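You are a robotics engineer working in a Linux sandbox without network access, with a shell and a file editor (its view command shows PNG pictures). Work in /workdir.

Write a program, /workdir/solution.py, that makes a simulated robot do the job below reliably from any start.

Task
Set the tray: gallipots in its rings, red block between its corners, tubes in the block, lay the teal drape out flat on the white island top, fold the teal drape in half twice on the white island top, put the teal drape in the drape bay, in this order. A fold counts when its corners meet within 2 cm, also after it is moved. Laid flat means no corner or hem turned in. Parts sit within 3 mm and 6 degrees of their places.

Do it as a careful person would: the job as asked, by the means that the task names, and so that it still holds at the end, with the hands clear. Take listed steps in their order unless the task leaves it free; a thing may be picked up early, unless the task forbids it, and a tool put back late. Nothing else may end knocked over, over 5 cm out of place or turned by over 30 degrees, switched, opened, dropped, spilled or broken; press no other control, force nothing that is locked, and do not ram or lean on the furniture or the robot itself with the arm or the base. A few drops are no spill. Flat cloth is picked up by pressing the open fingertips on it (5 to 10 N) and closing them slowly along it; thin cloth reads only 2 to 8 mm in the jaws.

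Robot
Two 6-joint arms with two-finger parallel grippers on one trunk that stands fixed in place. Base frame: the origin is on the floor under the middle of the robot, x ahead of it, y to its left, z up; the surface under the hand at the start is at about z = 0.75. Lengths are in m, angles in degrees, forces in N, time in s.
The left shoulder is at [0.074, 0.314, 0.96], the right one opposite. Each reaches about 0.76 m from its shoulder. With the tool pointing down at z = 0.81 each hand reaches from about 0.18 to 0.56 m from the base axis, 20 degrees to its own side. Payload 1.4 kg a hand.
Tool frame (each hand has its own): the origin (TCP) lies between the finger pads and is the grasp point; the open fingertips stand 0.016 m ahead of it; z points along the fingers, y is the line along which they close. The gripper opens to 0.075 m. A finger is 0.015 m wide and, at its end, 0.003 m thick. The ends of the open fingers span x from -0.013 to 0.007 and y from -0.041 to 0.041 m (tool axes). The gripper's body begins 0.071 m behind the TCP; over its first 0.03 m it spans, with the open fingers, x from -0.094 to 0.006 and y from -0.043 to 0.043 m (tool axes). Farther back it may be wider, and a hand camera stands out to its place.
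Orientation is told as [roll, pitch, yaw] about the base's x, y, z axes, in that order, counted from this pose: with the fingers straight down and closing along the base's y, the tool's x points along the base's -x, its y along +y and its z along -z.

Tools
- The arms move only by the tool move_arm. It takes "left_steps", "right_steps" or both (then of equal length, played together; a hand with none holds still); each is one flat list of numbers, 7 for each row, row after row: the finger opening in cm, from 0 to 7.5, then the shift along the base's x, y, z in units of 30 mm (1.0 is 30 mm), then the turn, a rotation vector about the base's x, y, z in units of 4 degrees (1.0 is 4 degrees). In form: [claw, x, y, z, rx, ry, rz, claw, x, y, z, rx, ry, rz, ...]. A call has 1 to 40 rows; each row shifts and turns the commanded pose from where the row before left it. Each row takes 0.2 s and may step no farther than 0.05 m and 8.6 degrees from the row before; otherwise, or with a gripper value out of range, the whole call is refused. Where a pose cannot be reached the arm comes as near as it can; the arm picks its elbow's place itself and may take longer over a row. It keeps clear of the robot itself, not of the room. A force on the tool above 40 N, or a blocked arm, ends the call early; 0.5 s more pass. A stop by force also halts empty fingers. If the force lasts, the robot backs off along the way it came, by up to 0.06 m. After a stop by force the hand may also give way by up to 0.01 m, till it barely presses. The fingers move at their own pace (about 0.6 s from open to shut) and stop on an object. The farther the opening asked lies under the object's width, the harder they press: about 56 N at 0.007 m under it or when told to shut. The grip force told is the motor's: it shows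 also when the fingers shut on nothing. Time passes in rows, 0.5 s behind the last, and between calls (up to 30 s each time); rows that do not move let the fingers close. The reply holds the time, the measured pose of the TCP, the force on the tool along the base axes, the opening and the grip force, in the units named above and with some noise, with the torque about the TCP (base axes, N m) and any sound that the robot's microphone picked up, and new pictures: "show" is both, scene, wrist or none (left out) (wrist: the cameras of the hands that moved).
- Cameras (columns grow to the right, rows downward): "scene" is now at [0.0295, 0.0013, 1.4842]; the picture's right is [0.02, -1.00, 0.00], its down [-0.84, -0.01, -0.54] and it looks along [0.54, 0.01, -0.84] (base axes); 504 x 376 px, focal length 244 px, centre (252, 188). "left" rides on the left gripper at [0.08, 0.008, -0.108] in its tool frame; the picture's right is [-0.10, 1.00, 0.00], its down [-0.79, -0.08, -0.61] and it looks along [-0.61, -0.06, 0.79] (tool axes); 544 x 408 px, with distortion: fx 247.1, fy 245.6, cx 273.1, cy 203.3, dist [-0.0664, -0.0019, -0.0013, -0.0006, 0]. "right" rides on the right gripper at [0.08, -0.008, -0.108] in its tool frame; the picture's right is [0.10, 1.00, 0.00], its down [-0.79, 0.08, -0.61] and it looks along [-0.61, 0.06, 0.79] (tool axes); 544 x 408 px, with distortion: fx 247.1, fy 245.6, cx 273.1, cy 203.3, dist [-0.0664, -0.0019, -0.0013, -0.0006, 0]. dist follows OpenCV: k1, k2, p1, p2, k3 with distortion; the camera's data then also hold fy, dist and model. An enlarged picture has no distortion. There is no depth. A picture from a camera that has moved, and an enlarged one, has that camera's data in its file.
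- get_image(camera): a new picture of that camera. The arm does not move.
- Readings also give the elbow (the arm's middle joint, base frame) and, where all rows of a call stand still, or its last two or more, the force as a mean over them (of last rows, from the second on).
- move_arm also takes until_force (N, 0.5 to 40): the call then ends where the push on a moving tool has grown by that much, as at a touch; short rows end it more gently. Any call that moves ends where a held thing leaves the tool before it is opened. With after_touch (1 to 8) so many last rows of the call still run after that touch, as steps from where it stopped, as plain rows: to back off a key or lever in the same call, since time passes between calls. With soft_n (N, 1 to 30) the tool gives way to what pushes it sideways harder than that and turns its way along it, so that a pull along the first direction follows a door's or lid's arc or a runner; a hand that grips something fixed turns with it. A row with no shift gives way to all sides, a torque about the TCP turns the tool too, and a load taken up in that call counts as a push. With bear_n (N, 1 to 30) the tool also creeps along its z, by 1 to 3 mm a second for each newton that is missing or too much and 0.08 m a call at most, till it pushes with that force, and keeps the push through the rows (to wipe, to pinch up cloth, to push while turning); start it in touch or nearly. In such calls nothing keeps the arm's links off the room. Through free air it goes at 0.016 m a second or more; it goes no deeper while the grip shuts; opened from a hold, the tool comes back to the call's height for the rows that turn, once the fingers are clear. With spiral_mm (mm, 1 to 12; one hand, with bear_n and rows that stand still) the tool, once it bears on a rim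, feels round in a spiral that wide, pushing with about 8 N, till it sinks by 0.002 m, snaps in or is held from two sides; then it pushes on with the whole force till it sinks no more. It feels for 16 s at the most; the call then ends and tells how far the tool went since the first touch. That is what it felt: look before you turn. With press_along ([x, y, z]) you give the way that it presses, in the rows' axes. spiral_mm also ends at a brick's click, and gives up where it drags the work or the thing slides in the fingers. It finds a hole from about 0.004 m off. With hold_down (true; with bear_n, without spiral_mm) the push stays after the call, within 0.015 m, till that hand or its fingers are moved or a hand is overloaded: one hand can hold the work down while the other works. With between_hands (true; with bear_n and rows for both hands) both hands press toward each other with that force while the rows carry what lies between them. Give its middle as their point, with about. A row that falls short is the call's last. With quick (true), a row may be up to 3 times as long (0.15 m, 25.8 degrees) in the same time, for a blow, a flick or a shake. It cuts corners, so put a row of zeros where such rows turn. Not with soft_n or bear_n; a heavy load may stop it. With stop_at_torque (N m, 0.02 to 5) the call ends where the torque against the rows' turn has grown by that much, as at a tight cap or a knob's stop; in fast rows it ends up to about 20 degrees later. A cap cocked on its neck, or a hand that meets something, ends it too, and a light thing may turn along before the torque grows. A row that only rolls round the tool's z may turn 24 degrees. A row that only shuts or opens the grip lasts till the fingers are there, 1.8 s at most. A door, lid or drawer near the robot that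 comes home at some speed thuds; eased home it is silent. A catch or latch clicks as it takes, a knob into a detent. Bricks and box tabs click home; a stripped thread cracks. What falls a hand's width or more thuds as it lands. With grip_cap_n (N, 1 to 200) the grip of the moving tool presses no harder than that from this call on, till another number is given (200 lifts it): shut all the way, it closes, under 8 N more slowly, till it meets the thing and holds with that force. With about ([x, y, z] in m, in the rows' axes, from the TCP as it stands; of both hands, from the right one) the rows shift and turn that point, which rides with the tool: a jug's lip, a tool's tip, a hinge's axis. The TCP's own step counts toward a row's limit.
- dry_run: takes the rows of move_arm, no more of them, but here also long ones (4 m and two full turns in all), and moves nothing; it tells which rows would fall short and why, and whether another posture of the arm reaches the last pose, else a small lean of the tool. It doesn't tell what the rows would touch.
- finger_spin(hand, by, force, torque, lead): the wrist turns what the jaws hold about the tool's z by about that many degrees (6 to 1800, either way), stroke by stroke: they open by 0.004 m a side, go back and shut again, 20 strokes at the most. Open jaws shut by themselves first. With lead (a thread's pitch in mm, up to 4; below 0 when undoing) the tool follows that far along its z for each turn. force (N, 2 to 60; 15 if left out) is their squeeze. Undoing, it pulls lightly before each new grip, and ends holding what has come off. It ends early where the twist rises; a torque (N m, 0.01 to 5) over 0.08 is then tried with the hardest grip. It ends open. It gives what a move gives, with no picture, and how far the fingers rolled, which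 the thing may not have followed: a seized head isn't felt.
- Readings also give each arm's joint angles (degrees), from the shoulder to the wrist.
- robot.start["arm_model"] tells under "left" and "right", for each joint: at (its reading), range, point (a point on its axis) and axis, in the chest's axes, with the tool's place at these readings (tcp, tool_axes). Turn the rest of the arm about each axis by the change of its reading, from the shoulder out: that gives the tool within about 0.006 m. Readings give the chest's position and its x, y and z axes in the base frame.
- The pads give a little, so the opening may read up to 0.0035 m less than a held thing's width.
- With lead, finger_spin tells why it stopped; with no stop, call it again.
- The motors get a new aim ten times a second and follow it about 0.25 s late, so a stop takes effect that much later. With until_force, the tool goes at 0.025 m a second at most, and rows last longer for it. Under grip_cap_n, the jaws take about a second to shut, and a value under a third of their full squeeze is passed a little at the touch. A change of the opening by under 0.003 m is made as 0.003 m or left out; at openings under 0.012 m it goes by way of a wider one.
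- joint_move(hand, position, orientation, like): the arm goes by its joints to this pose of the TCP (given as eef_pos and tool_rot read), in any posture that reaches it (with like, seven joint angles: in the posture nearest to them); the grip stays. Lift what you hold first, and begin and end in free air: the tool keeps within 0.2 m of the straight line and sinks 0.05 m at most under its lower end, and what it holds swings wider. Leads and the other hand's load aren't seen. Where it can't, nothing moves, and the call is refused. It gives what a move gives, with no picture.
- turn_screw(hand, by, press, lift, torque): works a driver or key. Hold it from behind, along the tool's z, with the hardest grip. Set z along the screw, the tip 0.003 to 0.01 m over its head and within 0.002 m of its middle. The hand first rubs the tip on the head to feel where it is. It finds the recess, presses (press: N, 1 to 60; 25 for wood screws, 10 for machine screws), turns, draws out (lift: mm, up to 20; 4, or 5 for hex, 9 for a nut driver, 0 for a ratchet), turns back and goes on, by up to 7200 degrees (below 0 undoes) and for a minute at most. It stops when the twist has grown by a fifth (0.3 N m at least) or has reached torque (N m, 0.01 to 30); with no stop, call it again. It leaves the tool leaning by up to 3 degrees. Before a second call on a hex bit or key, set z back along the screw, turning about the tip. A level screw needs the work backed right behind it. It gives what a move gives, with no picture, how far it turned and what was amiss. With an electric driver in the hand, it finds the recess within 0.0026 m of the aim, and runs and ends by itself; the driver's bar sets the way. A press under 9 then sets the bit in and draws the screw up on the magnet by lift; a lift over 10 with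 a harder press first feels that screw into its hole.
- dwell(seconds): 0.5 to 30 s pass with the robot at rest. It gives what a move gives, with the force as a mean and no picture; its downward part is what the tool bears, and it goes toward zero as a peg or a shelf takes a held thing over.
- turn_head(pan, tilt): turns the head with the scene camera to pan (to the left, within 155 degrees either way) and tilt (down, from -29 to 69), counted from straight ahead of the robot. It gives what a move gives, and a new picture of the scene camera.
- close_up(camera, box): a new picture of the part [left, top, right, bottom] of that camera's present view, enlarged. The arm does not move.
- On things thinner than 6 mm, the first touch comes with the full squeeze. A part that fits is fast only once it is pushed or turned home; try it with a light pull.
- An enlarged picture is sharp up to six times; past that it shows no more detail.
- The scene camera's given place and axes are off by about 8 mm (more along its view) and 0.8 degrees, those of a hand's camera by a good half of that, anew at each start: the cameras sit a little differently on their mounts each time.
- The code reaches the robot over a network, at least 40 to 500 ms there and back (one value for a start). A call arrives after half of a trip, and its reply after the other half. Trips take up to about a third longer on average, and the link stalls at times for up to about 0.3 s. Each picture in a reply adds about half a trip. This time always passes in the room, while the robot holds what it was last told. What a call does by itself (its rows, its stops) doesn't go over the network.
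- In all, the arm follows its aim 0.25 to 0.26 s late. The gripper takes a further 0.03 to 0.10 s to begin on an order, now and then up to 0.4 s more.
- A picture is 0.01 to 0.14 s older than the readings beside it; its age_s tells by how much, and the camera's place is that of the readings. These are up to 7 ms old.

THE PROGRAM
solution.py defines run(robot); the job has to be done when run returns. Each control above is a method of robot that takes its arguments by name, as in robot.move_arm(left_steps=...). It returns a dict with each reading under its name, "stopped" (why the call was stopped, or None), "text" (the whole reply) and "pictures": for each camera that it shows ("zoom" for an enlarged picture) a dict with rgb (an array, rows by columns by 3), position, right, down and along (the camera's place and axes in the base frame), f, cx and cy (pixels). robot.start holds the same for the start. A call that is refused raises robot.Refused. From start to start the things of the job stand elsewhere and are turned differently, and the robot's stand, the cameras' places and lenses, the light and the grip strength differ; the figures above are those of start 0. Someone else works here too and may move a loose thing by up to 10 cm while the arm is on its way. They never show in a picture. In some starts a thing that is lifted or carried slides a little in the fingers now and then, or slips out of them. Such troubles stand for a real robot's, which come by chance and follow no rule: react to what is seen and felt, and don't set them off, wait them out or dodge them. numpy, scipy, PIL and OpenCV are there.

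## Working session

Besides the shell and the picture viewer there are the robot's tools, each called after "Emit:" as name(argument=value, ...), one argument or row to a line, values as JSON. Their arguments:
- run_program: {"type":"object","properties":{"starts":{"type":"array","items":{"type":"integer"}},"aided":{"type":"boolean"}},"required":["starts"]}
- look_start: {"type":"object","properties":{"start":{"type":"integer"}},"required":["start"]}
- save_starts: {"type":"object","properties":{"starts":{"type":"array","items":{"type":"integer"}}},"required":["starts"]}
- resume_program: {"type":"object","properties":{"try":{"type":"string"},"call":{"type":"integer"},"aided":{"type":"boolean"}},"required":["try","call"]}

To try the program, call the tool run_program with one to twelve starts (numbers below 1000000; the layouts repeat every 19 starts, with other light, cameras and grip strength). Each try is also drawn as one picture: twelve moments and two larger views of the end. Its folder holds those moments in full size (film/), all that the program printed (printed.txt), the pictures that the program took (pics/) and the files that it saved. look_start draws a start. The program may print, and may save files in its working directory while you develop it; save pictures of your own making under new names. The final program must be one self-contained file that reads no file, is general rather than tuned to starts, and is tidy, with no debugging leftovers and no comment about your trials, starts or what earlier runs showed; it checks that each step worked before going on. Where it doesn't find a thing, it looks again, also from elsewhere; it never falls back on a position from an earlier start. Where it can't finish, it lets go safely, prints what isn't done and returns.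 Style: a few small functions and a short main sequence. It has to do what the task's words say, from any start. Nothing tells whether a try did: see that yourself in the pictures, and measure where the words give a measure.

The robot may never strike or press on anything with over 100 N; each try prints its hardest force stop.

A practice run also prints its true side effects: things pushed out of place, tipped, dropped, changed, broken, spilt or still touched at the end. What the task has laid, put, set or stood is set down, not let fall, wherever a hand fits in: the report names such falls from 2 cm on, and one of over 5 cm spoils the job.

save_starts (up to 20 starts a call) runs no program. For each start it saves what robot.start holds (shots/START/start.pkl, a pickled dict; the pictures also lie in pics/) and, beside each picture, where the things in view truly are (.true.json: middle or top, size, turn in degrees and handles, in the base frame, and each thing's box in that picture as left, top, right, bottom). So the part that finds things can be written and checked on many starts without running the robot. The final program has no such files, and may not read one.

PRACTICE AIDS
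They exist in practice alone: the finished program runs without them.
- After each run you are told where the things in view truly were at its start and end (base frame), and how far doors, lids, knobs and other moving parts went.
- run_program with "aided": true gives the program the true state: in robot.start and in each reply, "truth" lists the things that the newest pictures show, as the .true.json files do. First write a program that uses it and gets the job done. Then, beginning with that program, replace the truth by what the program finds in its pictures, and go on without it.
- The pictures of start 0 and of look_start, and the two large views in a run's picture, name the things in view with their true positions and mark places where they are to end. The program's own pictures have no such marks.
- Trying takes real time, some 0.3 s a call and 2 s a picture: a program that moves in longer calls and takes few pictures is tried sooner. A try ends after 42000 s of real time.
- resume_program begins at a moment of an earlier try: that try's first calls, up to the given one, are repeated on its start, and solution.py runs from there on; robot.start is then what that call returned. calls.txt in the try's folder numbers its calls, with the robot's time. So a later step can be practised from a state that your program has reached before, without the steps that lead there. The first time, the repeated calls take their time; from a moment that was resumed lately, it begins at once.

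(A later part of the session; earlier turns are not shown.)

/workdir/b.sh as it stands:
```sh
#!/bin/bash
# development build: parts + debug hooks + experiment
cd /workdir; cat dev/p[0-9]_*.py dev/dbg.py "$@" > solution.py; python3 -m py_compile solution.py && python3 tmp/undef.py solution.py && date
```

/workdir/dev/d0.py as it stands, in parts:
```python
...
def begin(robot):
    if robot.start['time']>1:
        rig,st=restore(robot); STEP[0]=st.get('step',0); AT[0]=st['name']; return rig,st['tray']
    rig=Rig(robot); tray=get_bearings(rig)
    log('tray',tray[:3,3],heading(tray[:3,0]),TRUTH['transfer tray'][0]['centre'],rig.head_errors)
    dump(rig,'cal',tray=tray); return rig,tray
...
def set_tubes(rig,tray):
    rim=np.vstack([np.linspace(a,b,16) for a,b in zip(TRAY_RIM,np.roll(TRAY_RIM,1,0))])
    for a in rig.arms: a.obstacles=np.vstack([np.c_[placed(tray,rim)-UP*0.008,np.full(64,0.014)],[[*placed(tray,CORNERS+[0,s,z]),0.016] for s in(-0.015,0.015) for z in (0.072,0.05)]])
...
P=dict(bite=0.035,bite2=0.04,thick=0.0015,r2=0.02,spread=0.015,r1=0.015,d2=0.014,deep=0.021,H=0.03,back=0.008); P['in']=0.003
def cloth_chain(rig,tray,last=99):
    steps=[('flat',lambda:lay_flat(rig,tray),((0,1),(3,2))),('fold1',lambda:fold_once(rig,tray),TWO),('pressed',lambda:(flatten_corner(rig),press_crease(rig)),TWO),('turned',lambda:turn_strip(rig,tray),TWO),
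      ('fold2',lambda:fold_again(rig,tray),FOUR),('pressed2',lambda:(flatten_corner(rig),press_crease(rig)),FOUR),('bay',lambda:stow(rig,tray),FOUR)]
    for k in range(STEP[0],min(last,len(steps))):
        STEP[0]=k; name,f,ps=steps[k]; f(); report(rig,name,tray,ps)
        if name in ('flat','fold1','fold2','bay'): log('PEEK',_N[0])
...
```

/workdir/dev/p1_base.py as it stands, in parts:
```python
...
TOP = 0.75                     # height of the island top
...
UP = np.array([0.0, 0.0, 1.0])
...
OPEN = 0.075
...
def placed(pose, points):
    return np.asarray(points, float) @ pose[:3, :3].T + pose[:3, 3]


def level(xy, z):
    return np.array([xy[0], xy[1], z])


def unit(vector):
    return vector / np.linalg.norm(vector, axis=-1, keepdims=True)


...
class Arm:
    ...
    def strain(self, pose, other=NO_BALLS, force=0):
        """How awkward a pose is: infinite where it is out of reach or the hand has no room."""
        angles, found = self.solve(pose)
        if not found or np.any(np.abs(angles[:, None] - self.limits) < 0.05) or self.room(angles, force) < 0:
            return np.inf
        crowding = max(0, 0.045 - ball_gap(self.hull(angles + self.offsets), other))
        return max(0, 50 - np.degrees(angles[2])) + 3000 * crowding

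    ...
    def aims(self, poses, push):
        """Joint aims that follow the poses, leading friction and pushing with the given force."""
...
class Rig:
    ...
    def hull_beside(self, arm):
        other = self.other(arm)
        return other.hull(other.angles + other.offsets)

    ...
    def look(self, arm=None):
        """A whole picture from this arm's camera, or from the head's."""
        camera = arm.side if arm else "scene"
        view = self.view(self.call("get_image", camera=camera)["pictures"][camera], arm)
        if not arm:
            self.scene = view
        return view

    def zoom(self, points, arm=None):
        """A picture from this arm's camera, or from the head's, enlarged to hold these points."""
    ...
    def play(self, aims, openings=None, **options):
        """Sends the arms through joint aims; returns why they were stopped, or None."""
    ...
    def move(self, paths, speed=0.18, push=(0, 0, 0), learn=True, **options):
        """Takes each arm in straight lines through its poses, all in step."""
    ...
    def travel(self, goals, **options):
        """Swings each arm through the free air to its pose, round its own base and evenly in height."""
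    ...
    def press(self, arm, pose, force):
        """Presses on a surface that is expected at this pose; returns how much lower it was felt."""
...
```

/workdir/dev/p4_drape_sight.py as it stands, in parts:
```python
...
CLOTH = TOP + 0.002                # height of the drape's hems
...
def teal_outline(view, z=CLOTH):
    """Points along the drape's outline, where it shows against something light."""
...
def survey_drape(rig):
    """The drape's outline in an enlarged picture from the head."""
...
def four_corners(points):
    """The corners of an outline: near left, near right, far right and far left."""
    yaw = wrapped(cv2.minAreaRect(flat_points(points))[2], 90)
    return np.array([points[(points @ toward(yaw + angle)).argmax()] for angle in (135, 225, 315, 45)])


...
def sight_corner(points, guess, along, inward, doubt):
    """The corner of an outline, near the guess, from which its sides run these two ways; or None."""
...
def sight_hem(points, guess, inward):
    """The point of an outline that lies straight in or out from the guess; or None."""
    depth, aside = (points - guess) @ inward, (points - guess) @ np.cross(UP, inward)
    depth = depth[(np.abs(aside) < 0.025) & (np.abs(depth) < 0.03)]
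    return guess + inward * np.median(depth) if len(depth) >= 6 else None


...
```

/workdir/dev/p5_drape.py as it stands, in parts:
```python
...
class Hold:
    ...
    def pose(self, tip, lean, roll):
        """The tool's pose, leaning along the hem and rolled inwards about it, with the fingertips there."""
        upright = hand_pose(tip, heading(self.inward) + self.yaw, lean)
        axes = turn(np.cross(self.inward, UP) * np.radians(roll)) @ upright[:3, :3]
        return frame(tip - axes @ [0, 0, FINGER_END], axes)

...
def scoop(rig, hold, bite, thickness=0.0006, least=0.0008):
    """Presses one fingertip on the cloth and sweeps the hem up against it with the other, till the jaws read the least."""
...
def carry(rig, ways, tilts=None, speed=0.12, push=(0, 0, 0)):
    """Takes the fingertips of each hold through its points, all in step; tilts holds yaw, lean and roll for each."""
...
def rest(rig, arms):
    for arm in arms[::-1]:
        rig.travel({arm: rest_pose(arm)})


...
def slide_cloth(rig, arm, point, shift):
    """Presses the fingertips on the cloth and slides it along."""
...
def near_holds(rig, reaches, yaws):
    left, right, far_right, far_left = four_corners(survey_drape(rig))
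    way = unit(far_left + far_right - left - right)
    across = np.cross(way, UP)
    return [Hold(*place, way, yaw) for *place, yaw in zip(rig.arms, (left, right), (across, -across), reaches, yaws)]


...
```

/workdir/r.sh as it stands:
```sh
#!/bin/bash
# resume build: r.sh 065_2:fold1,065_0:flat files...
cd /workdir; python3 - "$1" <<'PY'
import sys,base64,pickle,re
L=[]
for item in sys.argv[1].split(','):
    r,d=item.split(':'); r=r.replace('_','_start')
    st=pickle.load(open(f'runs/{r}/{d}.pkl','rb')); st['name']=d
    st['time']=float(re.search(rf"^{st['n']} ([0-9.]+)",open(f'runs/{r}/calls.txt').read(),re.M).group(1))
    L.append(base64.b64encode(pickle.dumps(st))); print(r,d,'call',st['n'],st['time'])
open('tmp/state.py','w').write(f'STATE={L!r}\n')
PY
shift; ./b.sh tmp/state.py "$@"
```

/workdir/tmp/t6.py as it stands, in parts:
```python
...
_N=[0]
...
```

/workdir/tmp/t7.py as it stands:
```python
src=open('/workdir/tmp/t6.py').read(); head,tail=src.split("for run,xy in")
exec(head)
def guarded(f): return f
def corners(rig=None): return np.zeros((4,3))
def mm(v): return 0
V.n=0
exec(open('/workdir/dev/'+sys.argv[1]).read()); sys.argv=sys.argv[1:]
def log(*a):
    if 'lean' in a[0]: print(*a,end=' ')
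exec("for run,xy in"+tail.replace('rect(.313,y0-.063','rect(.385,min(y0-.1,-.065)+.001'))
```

View /workdir/tmp/m.png

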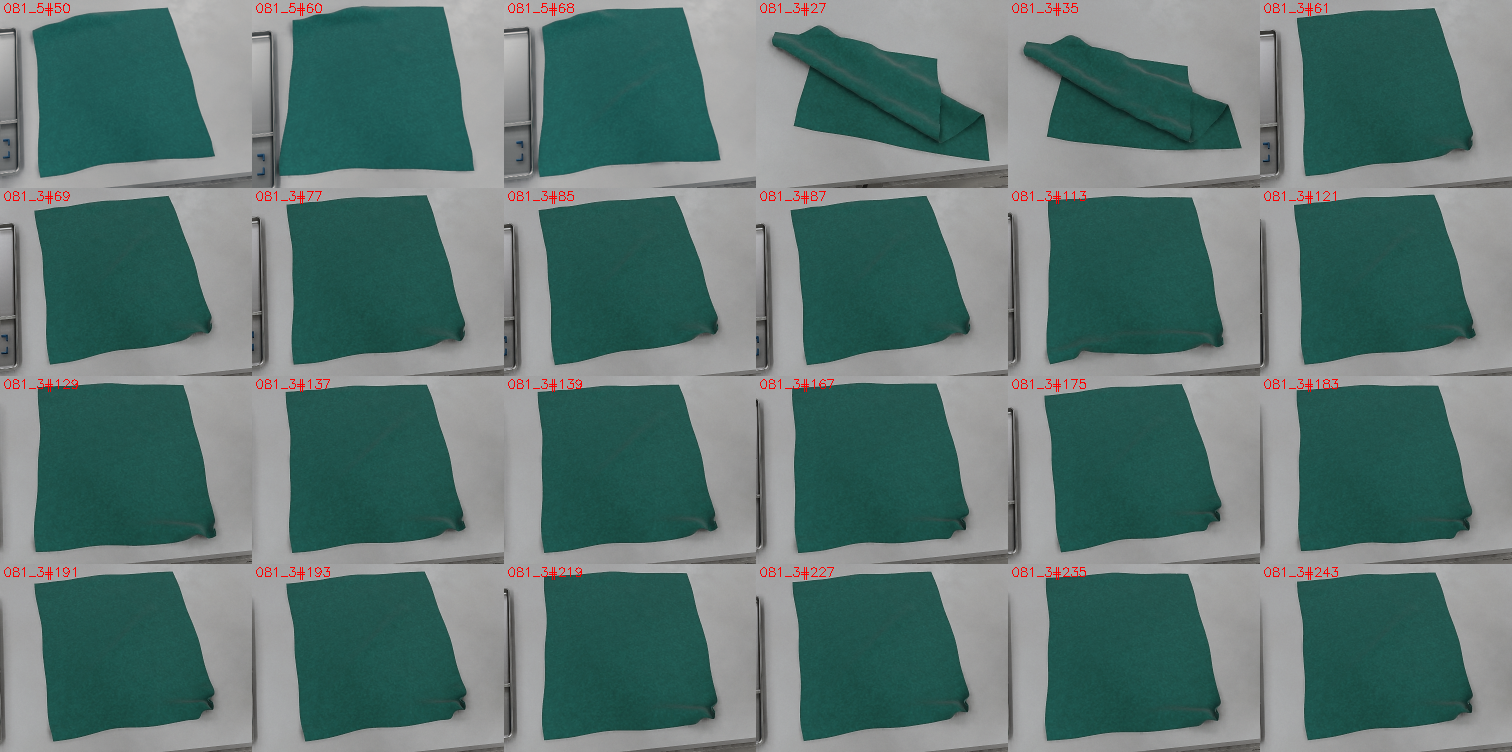

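```bash
cd /workdir && cat > dev/t2.py <<'EOF'
P.update(lift=0.07,near=0.085,depth=0.026)
def peek(rig,arm=None,p=None,r=0.13):
    if arm: log('PEEK',rig.zoom(placed(arm.pose,[[0,0.06,0.05],[0,-0.06,0.05],[0,0,-0.03]]),arm).n)
    else: log('PEEK',rig.zoom(p+np.array([[r,r,0],[-r,-r,0]])).n)
def hem_line(points,hold,end):
    """The hem from the hand's place on it towards another point, as steps from the corner."""
    line,guess=[],hold.corner+hold.along*hold.reach
    while not line or (end-guess)@hold.along>P['near']:
        hem=sight_hem(points,guess,hold.inward)
        line.append(guess if hem is None else hem)
        guess=line[-1]+unit(level(end,CLOTH)-line[-1])*0.01
    return np.array(line)-hold.corner
def trace_hem(rig,hold,holder):
    arm=hold.arm; arm.opening=OPEN
    def at(step,opening=OPEN):
        across=hold.inward*np.cos(np.radians(hold.roll))+UP*np.sin(np.radians(hold.roll))
        return hold.pose(level(hold.corner,TOP)+step+across*(opening/2+0.003),hold.lean,hold.roll)
    points=survey_drape(rig); log('PEEK',_N[0])
    hold.corner=points[(points@(hold.along+hold.inward)).argmin()]
    line=hem_line(points,hold,holder.tip)
    under=np.vstack([line[:0:-3],line[0]])+hold.inward*P['depth']+UP*0.004
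    beside=-hold.inward*0.02
    way=[beside+UP*0.05,beside+UP*0.008,under[0]-hold.inward*0.06,*under]
    opts=[]
    for hold.lean in (-30,-24,-18,-12,0,12,18,24):
        for hold.roll in (54,48,42):
            opts.append((54-hold.roll+0.1*abs(hold.lean)+max(arm.strain(p,rig.hull_beside(arm)) for p in [*map(at,way[:4]),at(way[-1],0)]),hold.lean,hold.roll))
    cost,hold.lean,hold.roll=min(opts)
    log('NOTE key lean',hold.lean,hold.roll,round(min(cost,999)),'entry',mm(line[-1]))
    rig.travel({arm:at(way[0])})
    for _ in range(3):
        if abs(rig.press(arm,at(beside),4))<0.004: break
    corner=sight_corner(teal_outline(rig.look(arm)),hold.corner,hold.along,hold.inward,0.05)
    c=corners(rig); log('NOTE key corner',None if corner is None else mm(corner-hold.corner),'BC',mm(c[1]-c[2]))
    if corner is not None: hold.corner=corner
    rig.move({arm:[at(p) for p in way[1:]]},speed=0.06)
    peek(rig,arm)
    widths=np.r_[np.arange(0.065,0.012,-0.01),0]
    rig.play({arm:arm.aims([at(way[-1]+UP*(OPEN-w)/18,w) for w in widths],np.zeros(3))},{arm:widths})
    peek(rig,arm)
    c=corners(rig); log('NOTE key traced w',arm.width,'BC',mm(c[1]-c[2]),'B-tip',mm(c[1]-hold.tip))
    hold.taken,hold.start=0.016,level(hold.tip,TOP)
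def raised(hold,h): return hold.start+hold.along*h*h/0.5+UP*h-hold.inward*(hold.taken-0.005)
def take_hem(rig):
    cs=four_corners(survey_drape(rig))
    slide_cloth(rig,rig.right,[.2,.2,.3,.3]@cs,[0.35-cs[:2,0].mean(),min(0,-0.065-cs[0,1]),0]); rest(rig,[rig.right])
    holds=left,right=near_holds(rig,(0.015,0.018),(-90,-90)); right.flip=-1; log('PEEK',_N[0])
    scoop(rig,left,0.035)
    carry(rig,{left:[raised(left,P['lift'])]},[(90,42,-6)],0.08)
    trace_hem(rig,right,left)
    return holds
@guarded
def run(robot):
    rig,tray=begin(robot); set_tubes(rig,tray); cloth_chain(rig,tray,2)
EOF
sed -i "s/tail.replace(/tail.replace('rect(max(.262,xy[0]-.202),y0-.037','rect(.349,min(y0-.037,-.065)').replace(/" tmp/t7.py; python3 tmp/t7.py t2.py fold1; ./r.sh 081_4:flat,081_13:flat dev/d0.py dev/t2.py
```

```text
 036_start14 (0.428, 0.08)
NOTE key lean -24 42 14 entry 0 release [array([ 0.41, -0.  , -0.91]), array([-0.31, -0.  , -0.95])]   fold1 ok 3.7s

 036_start5 (0.478, 0.13)
NOTE key lean -30 42 15 entry 0 release [array([ 0.41, -0.  , -0.91]), array([-0.21,  0.  , -0.98])]   fold1 ok 2.8s

 036_start17 (0.428, 0.23)
NOTE key lean -24 42 14 entry 0 release [array([ 0.31, -0.  , -0.95]), array([-0.31, -0.  , -0.95])]   fold1 ok 3.7s

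 036_start5 (0.478, 0.23)
NOTE key lean -24 42 14 entry 0 release [array([ 0.41, -0.  , -0.91]), array([-0.21,  0.  , -0.98])]   fold1 ok 4.4s
081_start4 flat call 53 105.0
081_start13 flat call 60 135.4
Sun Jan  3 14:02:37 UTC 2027
```

```bash
cd /workdir && ls && cat dev/t0.py && cat dev/t2.py
```

```text
__pycache__
b.sh
dev
pics
r.sh
runs
shots
solution.py
start0
tmp
P.update(lift=0.08,entry=0.09,depth=0.028,press=0,two=1,lbite=0.024,lthick=0.0015)
def peek(rig,arm=None,p=None,r=0.13):
    if arm: log('PEEK',rig.zoom(placed(arm.pose,[[0,0.06,0.05],[0,-0.06,0.05],[0,0,-0.03]]),arm).n)
    else: log('PEEK',rig.zoom(p+np.array([[r,r,0],[-r,-r,0]])).n)
def slip_under(rig,hold,entry,depth):
    arm=hold.arm; arm.opening=OPEN
    def at(along,inward,up,opening=OPEN):
        across=hold.inward*np.cos(np.radians(hold.roll))+UP*np.sin(np.radians(hold.roll))
        tip=level(hold.corner,TOP+up)+hold.along*along+hold.inward*inward
        return hold.pose(tip+across*(opening/2+0.003),hold.lean,hold.roll)
    way=[(0.01,-0.02,0.05),(0.01,-0.02,0.008),(entry,-0.02,0.006),(entry,depth+0.15*(entry-hold.reach),0.004),(hold.reach,depth,0.003)]
    opts=[]
    for hold.lean in (-24,-18,-12,0,12,18,24):
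        for hold.roll in (54,48,42):
            opts.append((54-hold.roll+0.1*abs(hold.lean)+max(arm.strain(at(*p),rig.hull_beside(arm)) for p in way+[(hold.reach,depth,0.006,0)]),hold.lean,hold.roll))
    cost,hold.lean,hold.roll=min(opts)
    log('NOTE key lean',hold.lean,hold.roll,cost)
    rig.travel({arm:at(*way[0])})
    for _ in range(3):
        lower=rig.press(arm,at(0.01,-0.02,0),4); log('NOTE lower',lower)
        if abs(lower)<0.004: break
    view=rig.look(arm); log('PEEK',view.n)
    corner=sight_corner(teal_outline(view),hold.corner,hold.along,hold.inward,0.05)
    c=corners(rig); log('NOTE key corner',None if corner is None else (mm(corner-hold.corner),mm(corner-c[2])),'BC',mm(c[1]-c[2]),'AD',mm(c[0]-c[3]))
    if corner is not None: hold.corner=corner
    rig.move({arm:[at(*p) for p in way[1:]]},speed=0.06)
    widths=np.r_[np.arange(0.065,0.012,-0.01),0]
    rig.play({arm:arm.aims([at(hold.reach,depth,0.008-w/15,w) for w in widths],np.zeros(3))},{arm:widths})
    peek(rig,arm)
    c=corners(rig); log('NOTE key traced w',arm.width,'BC',mm(c[1]-c[2]),'C-tip',mm(c[2]-hold.tip),'AD',mm(c[0]-c[3]))
    hold.taken,hold.start=0.014,level(hold.tip,TOP)
def raised(hold,h): return hold.start+hold.along*h*h/0.3+UP*h+hold.inward*0.1*h
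def fold_again(rig,tray):
    cs=four_corners(survey_drape(rig))
    slide_cloth(rig,rig.right,cs.mean(0),[0.385-cs[1,0],min(right_rim(tray)-0.1,-0.065)-cs[0,1],0]); rest(rig,[rig.right])
    holds=left,right=near_holds(rig,(0.014,0.02),(-45,-90)); right.flip=-1; log('PEEK',_N[0])
    gather(rig,left); peek(rig,rig.left)
    carry(rig,{left:[raised(left,P['lift'])]},[(90,42,0)],0.08)
    right.corner=four_corners(survey_drape(rig))[1]; log('PEEK',_N[0])
    slip_under(rig,right,P['entry'],P['depth'])
    left.lead,right.lead=(0.0,0.014),(0.0,0.014); P['H']=0.018
    if not P['two']:
        left.lead=(0,0.006)
        return fold(rig,holds,DRAPE[1],0.46,[((yaw,24,roll),(90,24,roll)) for yaw,roll in zip((90,90,90,90,110,120),(24,0,0,0,-24,-36))])
    carry(rig,{right:[raised(right,0.04),raised(right,0.075)],left:[raised(left,0.05),raised(left,0.015)]},[(90,30,18),((90,48,-6),(90,24,12))],0.08)
    rig.grip([rig.left],OPEN,2); carry(rig,{left:[left.tip+UP*0.06]}); rest(rig,[rig.left])
    left.reach=0.02; left.corner=four_corners(survey_drape(rig))[0]; log('PEEK',_N[0])
    slip_under(rig,left,P['entry'],P['depth'])
    fold(rig,holds,DRAPE[1],0.46,[(90,24,roll) for roll in (24,0,0,0,-24,-36)])
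def let_go(rig, ends):
    rig.settle({hold.arm: shifted(hold.arm.pose, end - hold.tip) for hold, end in ends.items()}, 0.0015, 2)
    note_release(rig, ends)
    rig.grip(rig.arms, 0.04, 2); pairs(rig,'key opened',FOUR)
    carry(rig, {hold: level(hold.tip,TOP) + np.array([[0.02,0.014],[0.05,0.011],[0.06,0.03],[0.03,0.09]])@[hold.inward,UP] for hold in ends},speed=0.06)
    rest(rig, rig.arms)
def press_crease(rig):
    if not P['press']: return
    points = survey_drape(rig)
    left, right = four_corners(points)[:2]
    along, last = unit(right - left), apart(left, right) - OPEN - 0.016
    for start in np.unique(np.minimum([0, 0.025, 0.05, 0.15, 0.175], last)):
        spot = left + along * (start + OPEN / 2 + 0.008)
        edge = sight_hem(points, spot, np.cross(UP, along))
        spot = (spot if edge is None else edge) + np.cross(UP, along) * 0.008
        lift_fingers(rig, [touch_cloth(rig, rig.right, spot, 8, opening=OPEN, yaw=heading(along) + 90)])
    rest(rig, [rig.right])
def flatten_corner(rig): pass
@guarded
def run(robot):
    rig,tray=begin(robot); set_tubes(rig,tray); cloth_chain(rig,tray,5)
P.update(lift=0.07,near=0.085,depth=0.026)
def peek(rig,arm=None,p=None,r=0.13):
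    if arm: log('PEEK',rig.zoom(placed(arm.pose,[[0,0.06,0.05],[0,-0.06,0.05],[0,0,-0.03]]),arm).n)
    else: log('PEEK',rig.zoom(p+np.array([[r,r,0],[-r,-r,0]])).n)
def hem_line(points,hold,end):
    """The hem from the hand's place on it towards another point, as steps from the corner."""
    line,guess=[],hold.corner+hold.along*hold.reach
    while not line or (end-guess)@hold.along>P['near']:
        hem=sight_hem(points,guess,hold.inward)
        line.append(guess if hem is None else hem)
        guess=line[-1]+unit(level(end,CLOTH)-line[-1])*0.01
    return np.array(line)-hold.corner
def trace_hem(rig,hold,holder):
    arm=hold.arm; arm.opening=OPEN
    def at(step,opening=OPEN):
        across=hold.inward*np.cos(np.radians(hold.roll))+UP*np.sin(np.radians(hold.roll))
        return hold.pose(level(hold.corner,TOP)+step+across*(opening/2+0.003),hold.lean,hold.roll)
    points=survey_drape(rig); log('PEEK',_N[0])
    hold.corner=points[(points@(hold.along+hold.inward)).argmin()]
    line=hem_line(points,hold,holder.tip)
    under=np.vstack([line[:0:-3],line[0]])+hold.inward*P['depth']+UP*0.004
    beside=-hold.inward*0.02
    way=[beside+UP*0.05,beside+UP*0.008,under[0]-hold.inward*0.06,*under]
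    opts=[]
    for hold.lean in (-30,-24,-18,-12,0,12,18,24):
        for hold.roll in (54,48,42):
            opts.append((54-hold.roll+0.1*abs(hold.lean)+max(arm.strain(p,rig.hull_beside(arm)) for p in [*map(at,way[:4]),at(way[-1],0)]),hold.lean,hold.roll))
    cost,hold.lean,hold.roll=min(opts)
    log('NOTE key lean',hold.lean,hold.roll,round(min(cost,999)),'entry',mm(line[-1]))
    rig.travel({arm:at(way[0])})
    for _ in range(3):
        if abs(rig.press(arm,at(beside),4))<0.004: break
    corner=sight_corner(teal_outline(rig.look(arm)),hold.corner,hold.along,hold.inward,0.05)
    c=corners(rig); log('NOTE key corner',None if corner is None else mm(corner-hold.corner),'BC',mm(c[1]-c[2]))
    if corner is not None: hold.corner=corner
    rig.move({arm:[at(p) for p in way[1:]]},speed=0.06)
    peek(rig,arm)
    widths=np.r_[np.arange(0.065,0.012,-0.01),0]
    rig.play({arm:arm.aims([at(way[-1]+UP*(OPEN-w)/18,w) for w in widths],np.zeros(3))},{arm:widths})
    peek(rig,arm)
    c=corners(rig); log('NOTE key traced w',arm.width,'BC',mm(c[1]-c[2]),'B-tip',mm(c[1]-hold.tip))
    hold.taken,hold.start=0.016,level(hold.tip,TOP)
def raised(hold,h): return hold.start+hold.along*h*h/0.5+UP*h-hold.inward*(hold.taken-0.005)
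def take_hem(rig):
    cs=four_corners(survey_drape(rig))
    slide_cloth(rig,rig.right,[.2,.2,.3,.3]@cs,[0.35-cs[:2,0].mean(),min(0,-0.065-cs[0,1]),0]); rest(rig,[rig.right])
    holds=left,right=near_holds(rig,(0.015,0.018),(-90,-90)); right.flip=-1; log('PEEK',_N[0])
    scoop(rig,left,0.035)
    carry(rig,{left:[raised(left,P['lift'])]},[(90,42,-6)],0.08)
    trace_hem(rig,right,left)
    return holds
@guarded
def run(robot):
    rig,tray=begin(robot); set_tubes(rig,tray); cloth_chain(rig,tray,2)
```

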